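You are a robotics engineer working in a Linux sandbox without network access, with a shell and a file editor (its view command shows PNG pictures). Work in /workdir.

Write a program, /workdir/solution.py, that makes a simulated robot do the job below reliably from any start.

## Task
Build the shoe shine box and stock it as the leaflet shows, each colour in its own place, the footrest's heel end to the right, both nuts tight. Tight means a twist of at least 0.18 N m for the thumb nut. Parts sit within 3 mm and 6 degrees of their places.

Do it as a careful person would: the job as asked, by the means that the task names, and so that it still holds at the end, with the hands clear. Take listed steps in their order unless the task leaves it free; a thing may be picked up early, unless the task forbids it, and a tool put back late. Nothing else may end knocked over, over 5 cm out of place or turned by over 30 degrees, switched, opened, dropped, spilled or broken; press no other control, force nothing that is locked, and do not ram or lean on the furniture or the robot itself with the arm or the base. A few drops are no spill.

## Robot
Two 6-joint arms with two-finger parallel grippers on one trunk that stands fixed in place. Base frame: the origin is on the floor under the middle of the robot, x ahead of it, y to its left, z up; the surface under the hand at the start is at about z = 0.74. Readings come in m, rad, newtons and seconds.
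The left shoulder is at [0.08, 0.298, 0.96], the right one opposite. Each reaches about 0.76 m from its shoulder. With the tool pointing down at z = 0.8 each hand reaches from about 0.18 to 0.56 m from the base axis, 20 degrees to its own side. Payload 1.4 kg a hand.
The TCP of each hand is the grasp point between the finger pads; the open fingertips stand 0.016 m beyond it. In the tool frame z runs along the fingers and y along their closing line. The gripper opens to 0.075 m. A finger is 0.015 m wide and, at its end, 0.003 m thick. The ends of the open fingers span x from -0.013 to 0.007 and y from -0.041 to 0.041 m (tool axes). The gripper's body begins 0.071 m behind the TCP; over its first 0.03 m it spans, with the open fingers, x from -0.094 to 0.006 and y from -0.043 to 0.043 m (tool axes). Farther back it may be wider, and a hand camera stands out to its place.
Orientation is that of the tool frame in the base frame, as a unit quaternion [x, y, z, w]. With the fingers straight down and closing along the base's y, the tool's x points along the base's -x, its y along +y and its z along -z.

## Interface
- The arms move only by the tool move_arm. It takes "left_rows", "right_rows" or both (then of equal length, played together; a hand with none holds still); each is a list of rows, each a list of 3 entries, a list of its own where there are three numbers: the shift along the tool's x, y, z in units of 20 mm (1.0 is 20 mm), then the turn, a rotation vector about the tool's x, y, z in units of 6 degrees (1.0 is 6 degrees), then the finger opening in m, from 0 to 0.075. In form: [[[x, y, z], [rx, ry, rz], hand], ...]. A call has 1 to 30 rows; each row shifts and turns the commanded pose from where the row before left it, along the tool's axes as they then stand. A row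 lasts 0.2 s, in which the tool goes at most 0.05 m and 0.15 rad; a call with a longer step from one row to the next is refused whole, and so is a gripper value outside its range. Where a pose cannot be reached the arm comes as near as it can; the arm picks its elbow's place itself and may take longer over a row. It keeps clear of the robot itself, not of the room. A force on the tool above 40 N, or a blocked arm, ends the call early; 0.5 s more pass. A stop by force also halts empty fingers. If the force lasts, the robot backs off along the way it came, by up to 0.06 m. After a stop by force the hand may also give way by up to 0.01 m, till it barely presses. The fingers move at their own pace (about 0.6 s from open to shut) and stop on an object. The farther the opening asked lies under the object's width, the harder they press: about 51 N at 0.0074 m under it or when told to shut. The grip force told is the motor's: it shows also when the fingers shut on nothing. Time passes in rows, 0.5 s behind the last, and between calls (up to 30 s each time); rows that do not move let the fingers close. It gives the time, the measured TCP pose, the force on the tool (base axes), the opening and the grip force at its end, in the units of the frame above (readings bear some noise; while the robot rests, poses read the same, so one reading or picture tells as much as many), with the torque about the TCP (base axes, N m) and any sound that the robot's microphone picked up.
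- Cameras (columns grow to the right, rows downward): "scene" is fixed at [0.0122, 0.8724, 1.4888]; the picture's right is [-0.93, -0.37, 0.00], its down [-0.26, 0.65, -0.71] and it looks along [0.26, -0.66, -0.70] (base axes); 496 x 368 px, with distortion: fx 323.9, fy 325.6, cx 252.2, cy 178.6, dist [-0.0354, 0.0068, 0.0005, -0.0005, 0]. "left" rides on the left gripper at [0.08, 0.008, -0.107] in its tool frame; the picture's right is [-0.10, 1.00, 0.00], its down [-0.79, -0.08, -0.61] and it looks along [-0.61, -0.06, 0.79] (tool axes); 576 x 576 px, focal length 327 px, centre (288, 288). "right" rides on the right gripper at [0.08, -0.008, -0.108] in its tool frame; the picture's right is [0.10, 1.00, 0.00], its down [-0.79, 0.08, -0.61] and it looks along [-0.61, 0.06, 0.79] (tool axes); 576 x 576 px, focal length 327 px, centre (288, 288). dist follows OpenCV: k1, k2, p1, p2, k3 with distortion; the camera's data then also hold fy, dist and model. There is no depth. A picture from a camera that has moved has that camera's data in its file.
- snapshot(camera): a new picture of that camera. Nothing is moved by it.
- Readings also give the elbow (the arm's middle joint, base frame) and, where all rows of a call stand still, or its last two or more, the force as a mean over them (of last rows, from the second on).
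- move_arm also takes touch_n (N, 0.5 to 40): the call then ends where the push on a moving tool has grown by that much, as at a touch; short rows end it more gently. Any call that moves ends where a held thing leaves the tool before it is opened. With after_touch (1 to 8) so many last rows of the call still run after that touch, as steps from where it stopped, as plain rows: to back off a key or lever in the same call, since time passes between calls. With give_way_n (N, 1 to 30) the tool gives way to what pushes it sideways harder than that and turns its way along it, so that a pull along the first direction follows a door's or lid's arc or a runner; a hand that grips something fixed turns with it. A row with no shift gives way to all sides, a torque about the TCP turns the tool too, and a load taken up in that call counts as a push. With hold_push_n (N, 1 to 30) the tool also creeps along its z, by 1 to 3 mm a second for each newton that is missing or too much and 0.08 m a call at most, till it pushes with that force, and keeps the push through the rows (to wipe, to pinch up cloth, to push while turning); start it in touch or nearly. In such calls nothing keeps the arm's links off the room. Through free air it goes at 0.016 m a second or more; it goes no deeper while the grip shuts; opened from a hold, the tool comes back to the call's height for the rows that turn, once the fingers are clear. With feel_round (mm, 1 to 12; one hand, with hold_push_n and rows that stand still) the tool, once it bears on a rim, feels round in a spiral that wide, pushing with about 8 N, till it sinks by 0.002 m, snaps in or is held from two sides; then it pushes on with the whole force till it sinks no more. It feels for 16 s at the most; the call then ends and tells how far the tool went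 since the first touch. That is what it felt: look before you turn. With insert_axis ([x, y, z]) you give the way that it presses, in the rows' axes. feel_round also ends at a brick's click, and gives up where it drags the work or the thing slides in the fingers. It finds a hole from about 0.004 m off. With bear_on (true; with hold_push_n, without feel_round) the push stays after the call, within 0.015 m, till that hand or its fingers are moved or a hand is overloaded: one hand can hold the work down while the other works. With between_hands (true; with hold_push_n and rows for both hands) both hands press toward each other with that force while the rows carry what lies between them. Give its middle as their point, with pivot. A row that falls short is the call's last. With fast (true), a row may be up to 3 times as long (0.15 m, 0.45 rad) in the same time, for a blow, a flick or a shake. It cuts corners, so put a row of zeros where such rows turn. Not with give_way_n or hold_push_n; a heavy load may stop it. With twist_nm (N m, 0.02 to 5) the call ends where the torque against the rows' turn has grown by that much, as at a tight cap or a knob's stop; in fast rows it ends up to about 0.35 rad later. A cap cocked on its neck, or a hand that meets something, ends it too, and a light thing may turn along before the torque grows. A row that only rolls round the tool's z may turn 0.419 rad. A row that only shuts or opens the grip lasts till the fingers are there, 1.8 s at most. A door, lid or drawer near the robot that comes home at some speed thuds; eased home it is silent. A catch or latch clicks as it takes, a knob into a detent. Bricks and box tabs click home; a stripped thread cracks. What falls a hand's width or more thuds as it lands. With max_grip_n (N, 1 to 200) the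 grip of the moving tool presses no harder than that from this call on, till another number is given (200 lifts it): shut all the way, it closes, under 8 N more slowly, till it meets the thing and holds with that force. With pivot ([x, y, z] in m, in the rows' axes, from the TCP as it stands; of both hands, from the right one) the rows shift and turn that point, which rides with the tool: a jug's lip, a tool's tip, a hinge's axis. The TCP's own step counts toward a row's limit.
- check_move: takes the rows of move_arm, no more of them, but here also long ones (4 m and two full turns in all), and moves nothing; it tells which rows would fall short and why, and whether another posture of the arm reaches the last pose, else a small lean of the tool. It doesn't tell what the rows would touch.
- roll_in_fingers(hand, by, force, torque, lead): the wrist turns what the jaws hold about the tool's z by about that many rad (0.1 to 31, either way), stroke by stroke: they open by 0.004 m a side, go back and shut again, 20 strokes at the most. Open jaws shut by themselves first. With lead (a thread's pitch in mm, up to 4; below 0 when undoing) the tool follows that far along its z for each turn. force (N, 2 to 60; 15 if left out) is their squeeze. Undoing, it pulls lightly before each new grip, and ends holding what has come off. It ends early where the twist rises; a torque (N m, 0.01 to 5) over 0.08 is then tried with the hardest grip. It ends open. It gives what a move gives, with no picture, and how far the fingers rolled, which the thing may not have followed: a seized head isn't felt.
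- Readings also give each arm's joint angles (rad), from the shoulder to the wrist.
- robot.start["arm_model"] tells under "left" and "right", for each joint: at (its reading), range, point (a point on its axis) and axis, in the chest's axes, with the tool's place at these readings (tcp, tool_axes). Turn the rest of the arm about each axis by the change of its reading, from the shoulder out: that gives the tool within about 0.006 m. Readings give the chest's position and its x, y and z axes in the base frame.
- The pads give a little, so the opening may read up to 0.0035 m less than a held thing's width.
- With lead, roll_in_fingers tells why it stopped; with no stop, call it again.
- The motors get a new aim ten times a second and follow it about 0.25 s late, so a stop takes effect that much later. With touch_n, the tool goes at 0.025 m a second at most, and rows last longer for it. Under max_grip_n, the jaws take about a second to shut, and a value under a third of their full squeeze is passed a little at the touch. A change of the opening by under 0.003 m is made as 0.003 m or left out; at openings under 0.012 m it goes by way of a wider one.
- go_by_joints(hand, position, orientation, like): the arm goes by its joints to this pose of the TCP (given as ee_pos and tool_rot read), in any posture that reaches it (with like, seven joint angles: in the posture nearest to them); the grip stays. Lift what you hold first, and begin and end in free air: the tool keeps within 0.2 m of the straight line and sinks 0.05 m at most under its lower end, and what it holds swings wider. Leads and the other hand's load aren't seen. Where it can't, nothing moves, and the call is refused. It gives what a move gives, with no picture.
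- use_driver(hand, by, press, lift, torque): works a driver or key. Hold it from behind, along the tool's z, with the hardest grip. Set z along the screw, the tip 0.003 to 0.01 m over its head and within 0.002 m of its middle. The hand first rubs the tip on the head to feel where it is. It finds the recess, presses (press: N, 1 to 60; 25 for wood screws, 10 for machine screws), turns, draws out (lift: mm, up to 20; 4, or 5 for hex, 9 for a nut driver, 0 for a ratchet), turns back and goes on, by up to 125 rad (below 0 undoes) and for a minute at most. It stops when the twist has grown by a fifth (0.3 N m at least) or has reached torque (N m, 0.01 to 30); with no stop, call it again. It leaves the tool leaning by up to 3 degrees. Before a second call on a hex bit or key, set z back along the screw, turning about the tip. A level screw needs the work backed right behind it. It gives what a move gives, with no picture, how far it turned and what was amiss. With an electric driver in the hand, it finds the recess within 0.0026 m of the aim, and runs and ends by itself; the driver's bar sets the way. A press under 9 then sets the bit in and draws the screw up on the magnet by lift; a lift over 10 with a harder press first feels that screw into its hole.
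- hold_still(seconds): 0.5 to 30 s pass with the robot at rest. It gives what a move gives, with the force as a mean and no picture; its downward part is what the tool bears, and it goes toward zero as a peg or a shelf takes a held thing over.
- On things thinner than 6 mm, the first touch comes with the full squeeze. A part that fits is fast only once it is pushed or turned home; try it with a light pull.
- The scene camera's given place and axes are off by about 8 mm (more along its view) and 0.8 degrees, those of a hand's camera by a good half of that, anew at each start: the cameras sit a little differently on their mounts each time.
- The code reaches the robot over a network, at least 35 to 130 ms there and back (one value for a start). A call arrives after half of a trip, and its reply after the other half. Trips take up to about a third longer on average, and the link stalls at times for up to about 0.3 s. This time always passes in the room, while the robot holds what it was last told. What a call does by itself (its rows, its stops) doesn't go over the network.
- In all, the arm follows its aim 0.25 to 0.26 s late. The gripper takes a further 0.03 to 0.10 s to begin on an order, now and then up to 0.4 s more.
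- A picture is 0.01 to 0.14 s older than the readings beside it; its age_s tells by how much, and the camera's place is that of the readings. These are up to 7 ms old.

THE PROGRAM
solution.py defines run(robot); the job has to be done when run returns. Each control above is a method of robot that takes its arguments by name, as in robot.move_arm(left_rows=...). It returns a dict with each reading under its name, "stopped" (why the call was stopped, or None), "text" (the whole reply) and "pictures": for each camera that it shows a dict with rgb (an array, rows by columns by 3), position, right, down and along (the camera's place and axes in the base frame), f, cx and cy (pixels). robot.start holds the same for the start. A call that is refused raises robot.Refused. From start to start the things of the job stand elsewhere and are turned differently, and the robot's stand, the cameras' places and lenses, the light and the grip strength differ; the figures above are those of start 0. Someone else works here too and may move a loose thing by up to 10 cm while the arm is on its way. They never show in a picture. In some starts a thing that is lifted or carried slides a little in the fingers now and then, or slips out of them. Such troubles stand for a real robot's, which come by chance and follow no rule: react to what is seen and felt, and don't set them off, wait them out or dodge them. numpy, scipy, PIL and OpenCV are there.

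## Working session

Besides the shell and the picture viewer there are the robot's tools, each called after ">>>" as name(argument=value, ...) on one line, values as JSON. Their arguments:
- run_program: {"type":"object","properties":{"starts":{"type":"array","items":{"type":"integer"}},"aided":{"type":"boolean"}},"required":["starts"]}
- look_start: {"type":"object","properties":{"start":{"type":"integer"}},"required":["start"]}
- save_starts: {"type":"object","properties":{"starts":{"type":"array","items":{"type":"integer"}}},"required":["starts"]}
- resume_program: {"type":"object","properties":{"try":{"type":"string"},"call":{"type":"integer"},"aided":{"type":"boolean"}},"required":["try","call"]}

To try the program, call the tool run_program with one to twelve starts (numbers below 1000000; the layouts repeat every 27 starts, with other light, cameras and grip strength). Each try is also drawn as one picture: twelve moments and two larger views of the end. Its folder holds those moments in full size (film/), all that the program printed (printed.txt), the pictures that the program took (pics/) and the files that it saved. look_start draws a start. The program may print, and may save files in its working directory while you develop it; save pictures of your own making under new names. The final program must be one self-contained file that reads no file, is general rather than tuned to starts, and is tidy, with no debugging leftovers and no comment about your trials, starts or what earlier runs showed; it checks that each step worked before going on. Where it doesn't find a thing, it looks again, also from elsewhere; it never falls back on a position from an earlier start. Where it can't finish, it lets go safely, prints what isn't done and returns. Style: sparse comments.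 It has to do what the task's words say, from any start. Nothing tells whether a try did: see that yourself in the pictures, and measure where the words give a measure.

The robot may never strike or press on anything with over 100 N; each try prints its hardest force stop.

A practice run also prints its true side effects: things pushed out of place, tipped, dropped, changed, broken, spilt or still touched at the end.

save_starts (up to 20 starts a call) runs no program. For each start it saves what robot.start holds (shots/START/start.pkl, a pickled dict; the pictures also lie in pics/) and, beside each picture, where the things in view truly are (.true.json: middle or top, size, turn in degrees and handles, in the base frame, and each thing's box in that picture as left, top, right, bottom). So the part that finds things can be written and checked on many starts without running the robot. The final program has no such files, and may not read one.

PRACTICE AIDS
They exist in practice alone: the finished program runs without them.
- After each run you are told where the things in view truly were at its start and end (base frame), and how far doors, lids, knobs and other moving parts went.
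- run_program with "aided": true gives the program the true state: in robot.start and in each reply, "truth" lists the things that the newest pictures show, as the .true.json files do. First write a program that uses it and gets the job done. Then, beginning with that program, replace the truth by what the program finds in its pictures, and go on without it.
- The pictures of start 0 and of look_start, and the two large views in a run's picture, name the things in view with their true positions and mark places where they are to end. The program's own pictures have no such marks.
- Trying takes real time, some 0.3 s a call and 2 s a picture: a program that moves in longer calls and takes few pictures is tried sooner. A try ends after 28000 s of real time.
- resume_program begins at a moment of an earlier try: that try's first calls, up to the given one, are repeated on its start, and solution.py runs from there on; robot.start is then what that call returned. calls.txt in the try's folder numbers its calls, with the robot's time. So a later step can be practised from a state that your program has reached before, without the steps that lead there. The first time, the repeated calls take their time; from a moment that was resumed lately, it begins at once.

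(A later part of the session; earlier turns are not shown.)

>>> run_program(starts=[1,6,13,20])

```text
start 1: the program crashed; ended at 1444 s after 638 calls; force stops 0; side effects: none; picture: runs/029_start1/film.png
truly, at the start (base frame, m): shine box middle [0.479, 0.06, 0.76], turned -105.0 degrees; long divider middle [0.484, 0.488, 0.761], turned 176.0 degrees; short divider middle [0.406, 0.449, 0.761], turned -94.0 degrees; upright middle [0.507, 0.391, 0.814], turned -94.0 degrees; short divider middle [0.556, 0.438, 0.761], turned -94.0 degrees; upright middle [0.575, 0.41, 0.812], turned -94.0 degrees; footrest middle [0.472, 0.314, 0.767], turned -4.0 degrees; cream jar middle [0.344, -0.312, 0.767], turned -134.0 degrees; cream jar middle [0.273, -0.168, 0.767], turned 38.0 degrees; cream jar middle [0.339, -0.382, 0.767], turned -84.0 degrees; cream jar middle [0.349, -0.243, 0.767], turned -59.0 degrees; dauber middle [0.276, -0.322, 0.785], turned 86.0 degrees; dauber middle [0.348, -0.148, 0.783], turned -17.0 degrees; shine brush middle [0.435, -0.284, 0.768], turned -4.0 degrees; shine brush middle [0.429, -0.372, 0.768], turned -4.0 degrees; shine brush middle [0.441, -0.196, 0.768], turned -4.0 degrees
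truly, at the end (base frame, m): shine box middle [0.391, 0.051, 0.76], turned -95.0 degrees; long divider middle [0.484, 0.488, 0.761], turned 176.0 degrees; short divider middle [0.406, 0.449, 0.761], turned -94.0 degrees; upright middle [0.378, -0.101, 0.819], turned -95.0 degrees; short divider middle [0.556, 0.438, 0.761], turned -94.0 degrees; upright middle [0.405, 0.204, 0.819], turned -95.0 degrees; footrest middle [0.472, 0.314, 0.767], turned -4.0 degrees; cream jar middle [0.344, -0.312, 0.767], turned -134.0 degrees; cream jar middle [0.273, -0.168, 0.767], turned 38.0 degrees; cream jar middle [0.339, -0.382, 0.767], turned -84.0 degrees; cream jar middle [0.349, -0.243, 0.767], turned -59.0 degrees; dauber middle [0.34, 0.175, 0.791], turned 85.0 degrees; dauber middle [0.348, -0.148, 0.783], turned -17.0 degrees; shine brush middle [0.435, -0.284, 0.768], turned -4.0 degrees; shine brush middle [0.429, -0.372, 0.768], turned -4.0 degrees; shine brush middle [0.412, -0.189, 0.768], turned -5.0 degrees

start 6: the program crashed; ended at 1488 s after 798 calls; force stops 0; side effects: sb nut2 is still touched; picture: runs/029_start6/film.png
truly, at the start (base frame, m): shine box middle [0.465, -0.005, 0.76], turned -78.0 degrees; long divider middle [0.334, 0.414, 0.761], turned -167.0 degrees; upright middle [0.385, 0.329, 0.814], turned -77.0 degrees; short divider middle [0.417, 0.388, 0.761], turned -77.0 degrees; upright middle [0.467, 0.348, 0.814], turned -77.0 degrees; footrest middle [0.374, 0.244, 0.767], turned 13.0 degrees; cream jar middle [0.445, -0.379, 0.767], turned -117.0 degrees; cream jar middle [0.339, -0.262, 0.767], turned -3.0 degrees; cream jar middle [0.461, -0.447, 0.767], turned -67.0 degrees; cream jar middle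 [0.416, -0.29, 0.767], turned -152.0 degrees; dauber middle [0.384, -0.409, 0.785], turned 103.0 degrees; dauber middle [0.377, -0.354, 0.783], turned -108.0 degrees; shine brush middle [0.511, -0.321, 0.768], turned 123.0 degrees; shine brush middle [0.544, -0.41, 0.768], turned 13.0 degrees; shine brush middle [0.504, -0.239, 0.768], turned 13.0 degrees; lace box middle [0.63, -0.3, 0.776], turned 13.0 degrees
truly, at the end (base frame, m): shine box middle [0.394, -0.008, 0.76], turned -85.0 degrees; long divider middle [0.334, 0.414, 0.761], turned -167.0 degrees; short divider middle [0.271, 0.354, 0.761], turned -77.0 degrees; upright middle [0.406, -0.16, 0.819], turned -85.0 degrees; short divider middle [0.417, 0.388, 0.761], turned -77.0 degrees; upright middle [0.381, 0.145, 0.819], turned -86.0 degrees; footrest middle [0.393, -0.008, 0.875], turned -85.0 degrees; cream jar middle [0.445, -0.379, 0.767], turned -117.0 degrees; cream jar middle [0.339, -0.262, 0.767], turned -3.0 degrees; cream jar middle [0.461, -0.447, 0.767], turned -67.0 degrees; cream jar middle [0.416, -0.29, 0.767], turned -152.0 degrees; dauber middle [0.321, 0.106, 0.791], turned 94.0 degrees; dauber middle [0.377, -0.354, 0.783], turned -108.0 degrees; shine brush middle [0.511, -0.321, 0.768], turned 123.0 degrees; shine brush middle [0.544, -0.41, 0.768], turned 13.0 degrees; shine brush middle [0.504, -0.239, 0.768], turned 13.0 degrees

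start 13: the program crashed; ended at 1431 s after 790 calls; force stops 0; side effects: sb nut1 is still touched; picture: runs/029_start13/film.png
truly, at the start (base frame, m): shine box middle [0.464, -0.005, 0.76], turned -91.0 degrees; long divider middle [0.334, 0.413, 0.761], turned -171.0 degrees; short divider middle [0.267, 0.358, 0.761], turned -81.0 degrees; upright middle [0.378, 0.324, 0.814], turned -81.0 degrees; short divider middle [0.415, 0.38, 0.761], turned -81.0 degrees; upright middle [0.462, 0.336, 0.814], turned -81.0 degrees; footrest middle [0.36, 0.24, 0.767], turned 9.0 degrees; cream jar middle [0.355, -0.391, 0.767], turned -125.0 degrees; cream jar middle [0.307, -0.243, 0.767], turned -18.0 degrees; cream jar middle [0.361, -0.46, 0.767], turned -75.0 degrees; cream jar middle [0.348, -0.321, 0.767], turned -50.0 degrees; dauber middle [0.289, -0.412, 0.785], turned 95.0 degrees; dauber middle [0.287, -0.348, 0.783], turned 166.0 degrees; shine brush middle [0.44, -0.348, 0.768], turned 5.0 degrees; shine brush middle [0.448, -0.435, 0.768], turned 5.0 degrees; shine brush middle [0.432, -0.26, 0.768], turned 5.0 degrees
truly, at the end (base frame, m): shine box middle [0.39, -0.013, 0.76], turned -91.0 degrees; long divider middle [0.334, 0.413, 0.761], turned -171.0 degrees; short divider middle [0.267, 0.358, 0.761], turned -81.0 degrees; upright middle [0.386, -0.166, 0.819], turned -92.0 degrees; short divider middle [0.415, 0.38, 0.761], turned -81.0 degrees; upright middle [0.393, 0.141, 0.833], turned -91.0 degrees; footrest middle [0.388, -0.013, 0.882], turned -91.0 degrees; cream jar middle [0.355, -0.391, 0.767], turned -125.0 degrees; cream jar middle [0.307, -0.243, 0.767], turned -18.0 degrees; cream jar middle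 [0.361, -0.46, 0.767], turned -75.0 degrees; cream jar middle [0.348, -0.321, 0.767], turned -50.0 degrees; dauber middle [0.33, 0.108, 0.791], turned 31.0 degrees; dauber middle [0.287, -0.348, 0.783], turned 166.0 degrees; shine brush middle [0.44, -0.348, 0.768], turned 5.0 degrees; shine brush middle [0.448, -0.435, 0.768], turned 5.0 degrees; shine brush middle [0.432, -0.26, 0.768], turned 5.0 degrees

start 20: the program crashed; ended at 1516 s after 758 calls; force stops 0; side effects: sb post1 is still touched; picture: runs/029_start20/film.png
truly, at the start (base frame, m): shine box middle [0.563, 0.105, 0.76], turned -72.0 degrees; long divider middle [0.44, 0.529, 0.761], turned -169.0 degrees; short divider middle [0.375, 0.47, 0.761], turned -79.0 degrees; upright middle [0.488, 0.441, 0.814], turned -79.0 degrees; short divider middle [0.522, 0.499, 0.761], turned -79.0 degrees; upright middle [0.571, 0.458, 0.814], turned -79.0 degrees; footrest middle [0.474, 0.357, 0.767], turned 11.0 degrees; cream jar middle [0.546, -0.296, 0.767], turned -118.0 degrees; cream jar middle [0.474, -0.161, 0.767], turned 46.0 degrees; cream jar middle [0.56, -0.365, 0.767], turned -68.0 degrees; cream jar middle [0.532, -0.228, 0.767], turned -43.0 degrees; dauber middle [0.483, -0.324, 0.785], turned 102.0 degrees; dauber middle [0.459, -0.265, 0.783], turned 53.0 degrees; shine brush middle [0.626, -0.244, 0.768], turned 12.0 degrees; shine brush middle [0.644, -0.33, 0.768], turned 12.0 degrees; shine brush middle [0.608, -0.158, 0.768], turned 12.0 degrees
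truly, at the end (base frame, m): shine box middle [0.441, 0.048, 0.76], turned -92.0 degrees; long divider middle [0.44, 0.529, 0.761], turned -169.0 degrees; short divider middle [0.375, 0.47, 0.761], turned -79.0 degrees; upright middle [0.437, -0.104, 0.839], turned -92.0 degrees; short divider middle [0.522, 0.499, 0.761], turned -79.0 degrees; upright middle [0.571, 0.458, 0.814], turned -79.0 degrees; footrest middle [0.474, 0.357, 0.767], turned 11.0 degrees; cream jar middle [0.546, -0.296, 0.767], turned -118.0 degrees; cream jar middle [0.474, -0.161, 0.767], turned 46.0 degrees; cream jar middle [0.56, -0.365, 0.767], turned -68.0 degrees; cream jar middle [0.532, -0.228, 0.767], turned -43.0 degrees; dauber middle [0.382, 0.17, 0.791], turned -70.0 degrees; dauber middle [0.459, -0.265, 0.783], turned 53.0 degrees; shine brush middle [0.626, -0.244, 0.768], turned 12.0 degrees; shine brush middle [0.644, -0.33, 0.768], turned 12.0 degrees; shine brush middle [0.608, -0.158, 0.768], turned 12.0 degrees
```

```bash
cd /workdir; for s in 1 6 13 20; do echo "== $s"; tail -3 runs/029_start$s/printed.txt | cut -c1-300; grep -E "TRIAL|BIAS|TROUBLE|WATCHDOG|saved|REFIT" runs/029_start$s/log.txt | cut -c1-150; done
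```

```text
== 1
[49] saved box 191s cpu 22s
[67] BIAS black dauber [-0.1  1.   0.3  2.1 10.  -0. ]
[118] TRIAL black dauber 1.8 0 A9 B9 C2 E1 F2
[161] TRIAL black dauber 1.8 60 A9 B0 C2 E2 F1
[209] TRIAL black dauber 1.8 120 A0 B1 C0 E0 F0
[261] TRIAL black dauber 1.8 180 A1 B1 C1 E1 F0
[312] TRIAL black dauber 1.8 240 A9 B1 C1 E1 F1
[353] TRIAL black dauber 1.8 300 A9 B1 C1 E2 F1
[412] TRIAL black dauber 3.0 0 A9 B9 C9 E2 F9
[462] TRIAL black dauber 3.0 90 A9 B1 C1 E9 F9
[502] TRIAL black dauber 3.0 180 A0 B1 C1 E1 F1
[561] TRIAL black dauber 3.0 270 A9 B2 C1 E1 F2
[576] saved s576 2772s cpu 36s
[612] saved s612 2915s cpu 42s
[638] WATCHDOG
== 6
[49] saved box 188s cpu 23s
[74] BIAS black dauber [ 1.   0.6 -0.1  0.4 -3.6  0. ]
[118] TRIAL black dauber 1.8 0 A0 B0 C0 E0 F0
[169] TRIAL black dauber 1.8 60 A0 B0 C0 E2 F0
[213] TRIAL black dauber 1.8 120 A0 B0 C1 E0 F1
[281] TRIAL black dauber 1.8 180 A1 B9 C1 E1 F9
[351] TRIAL black dauber 1.8 240 A1 B9 C1 E9 F2
[430] TRIAL black dauber 1.8 300 A9 B9 C1 E9 F9
[432] REFIT black dauber q 0.56 -> 0.87 [  8.8  -7.2  -6.5 -86.1 -99.3  -3.6]
[496] TRIAL black dauber 3.0 0 A0 B0 C0 E0 F0
[556] TRIAL black dauber 3.0 90 A0 B0 C0 E0 F1
[605] TRIAL black dauber 3.0 180 A0 B0 C0 E0 F0
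[665] TRIAL black dauber 3.0 270 A1 B1 C0 E1 F1
[686] saved s686 2551s cpu 39s
[705] REFIT upright q 0.48 -> 0.79 [  0.4  -2.4  -5.6 -39.1  -5.6   3. ]
[721] saved s721 2703s cpu 45s
[729] REFIT upright q 0.65 -> 0.91 [  2.7   0.4  -5.6   4.9 -38.8   5.1]
[744] saved s744 2801s cpu 48s
[769] saved s769 2902s cpu 53s
[788] BIAS nut [ -0.3  -0.1   1.3 -24.5  14.2   0. ]
[798] WATCHDOG
== 13
[49] saved box 198s cpu 23s
[65] BIAS black dauber [ 0.5  0.2 -0.2  2.9  3.  -0. ]
[110] TRIAL black dauber 1.8 0 A0 B0 C1 E1 F0
[160] TRIAL black dauber 1.8 60 A0 B1 C0 E0 F1
[208] TRIAL black dauber 1.8 120 A1 B0 C1 E1 F1
[264] TRIAL black dauber 1.8 180 A1 B0 C0 E1 F0
[326] TRIAL black dauber 1.8 240 A0 B1 C1 E1 F9
[376] TRIAL black dauber 1.8 300 A0 B0 C0 E1 F0
[413] TRIAL black dauber 3.0 0 A0 B2 C0 E0 F0
[450] TRIAL black dauber 3.0 90 A1 B1 C0 E0 F2
[491] TRIAL black dauber 3.0 180 A0 B0 C0 E0 F0
[493] REFIT black dauber q 0.56 -> 0.85 [   7.6   -7.    -3.   -97.9 -100.2   -2.8]
[538] TRIAL black dauber 3.0 270 A0 B0 C0 E0 F0
[555] REFIT black dauber q 0.38 -> 0.72 [   9.2   -6.7   -5.7  -87.  -107.3  -10.7]
[560] REFIT black dauber q 0.31 -> 0.81 [-2.5 -1.9  1.1  6.2 75.5  6.4]
[562] REFIT black dauber q 0.58 -> 0.94 [ -0.1  -2.6  11.  -73.  -40.1   2.6]
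[586] saved s586 2181s cpu 43s
[619] saved s619 2295s cpu 48s
[642] saved s642 2373s cpu 52s
[662] saved s662 2460s cpu 58s
[677] BIAS nut [  0.   -0.3  -0.4 -25.8  14.1   0. ]
[742] TRIAL nut 1.8 0 A0 B0 C0 E0 F0
[790] WATCHDOG
== 20
[52] saved box 207s cpu 23s
[73] BIAS black dauber [-1.2  0.7 -0.6  4.3 11.2 -0. ]
[115] TRIAL black dauber 1.8 0 A9 B1 C0 E1 F2
[162] TRIAL black dauber 1.8 60 A0 B0 C0 E1 F0
[207] TRIAL black dauber 1.8 120 A0 B1 C0 E1 F1
[250] TRIAL black dauber 1.8 180 A0 B2 C2 E0 F1
[309] TRIAL black dauber 1.8 240 A1 B0 C1 E1 F2
[380] TRIAL black dauber 1.8 300 A9 B9 C9 E2 F1
[449] TRIAL black dauber 3.0 0 A2 B0 C0 E0 F0
[500] TRIAL black dauber 3.0 90 A0 B0 C0 E1 F1
[551] TRIAL black dauber 3.0 180 A0 B0 C0 E0 F0
[607] TRIAL black dauber 3.0 270 A1 B1 C0 E1 F2
[640] TROUBLE fitting the black dauber the black dauber has shifted in the fingers
[659] TROUBLE fitting the black dauber the black dauber has shifted in the fingers
[680] saved seek680 2724s cpu 52s
[731] saved s731 2910s cpu 59s
[758] WATCHDOG
```

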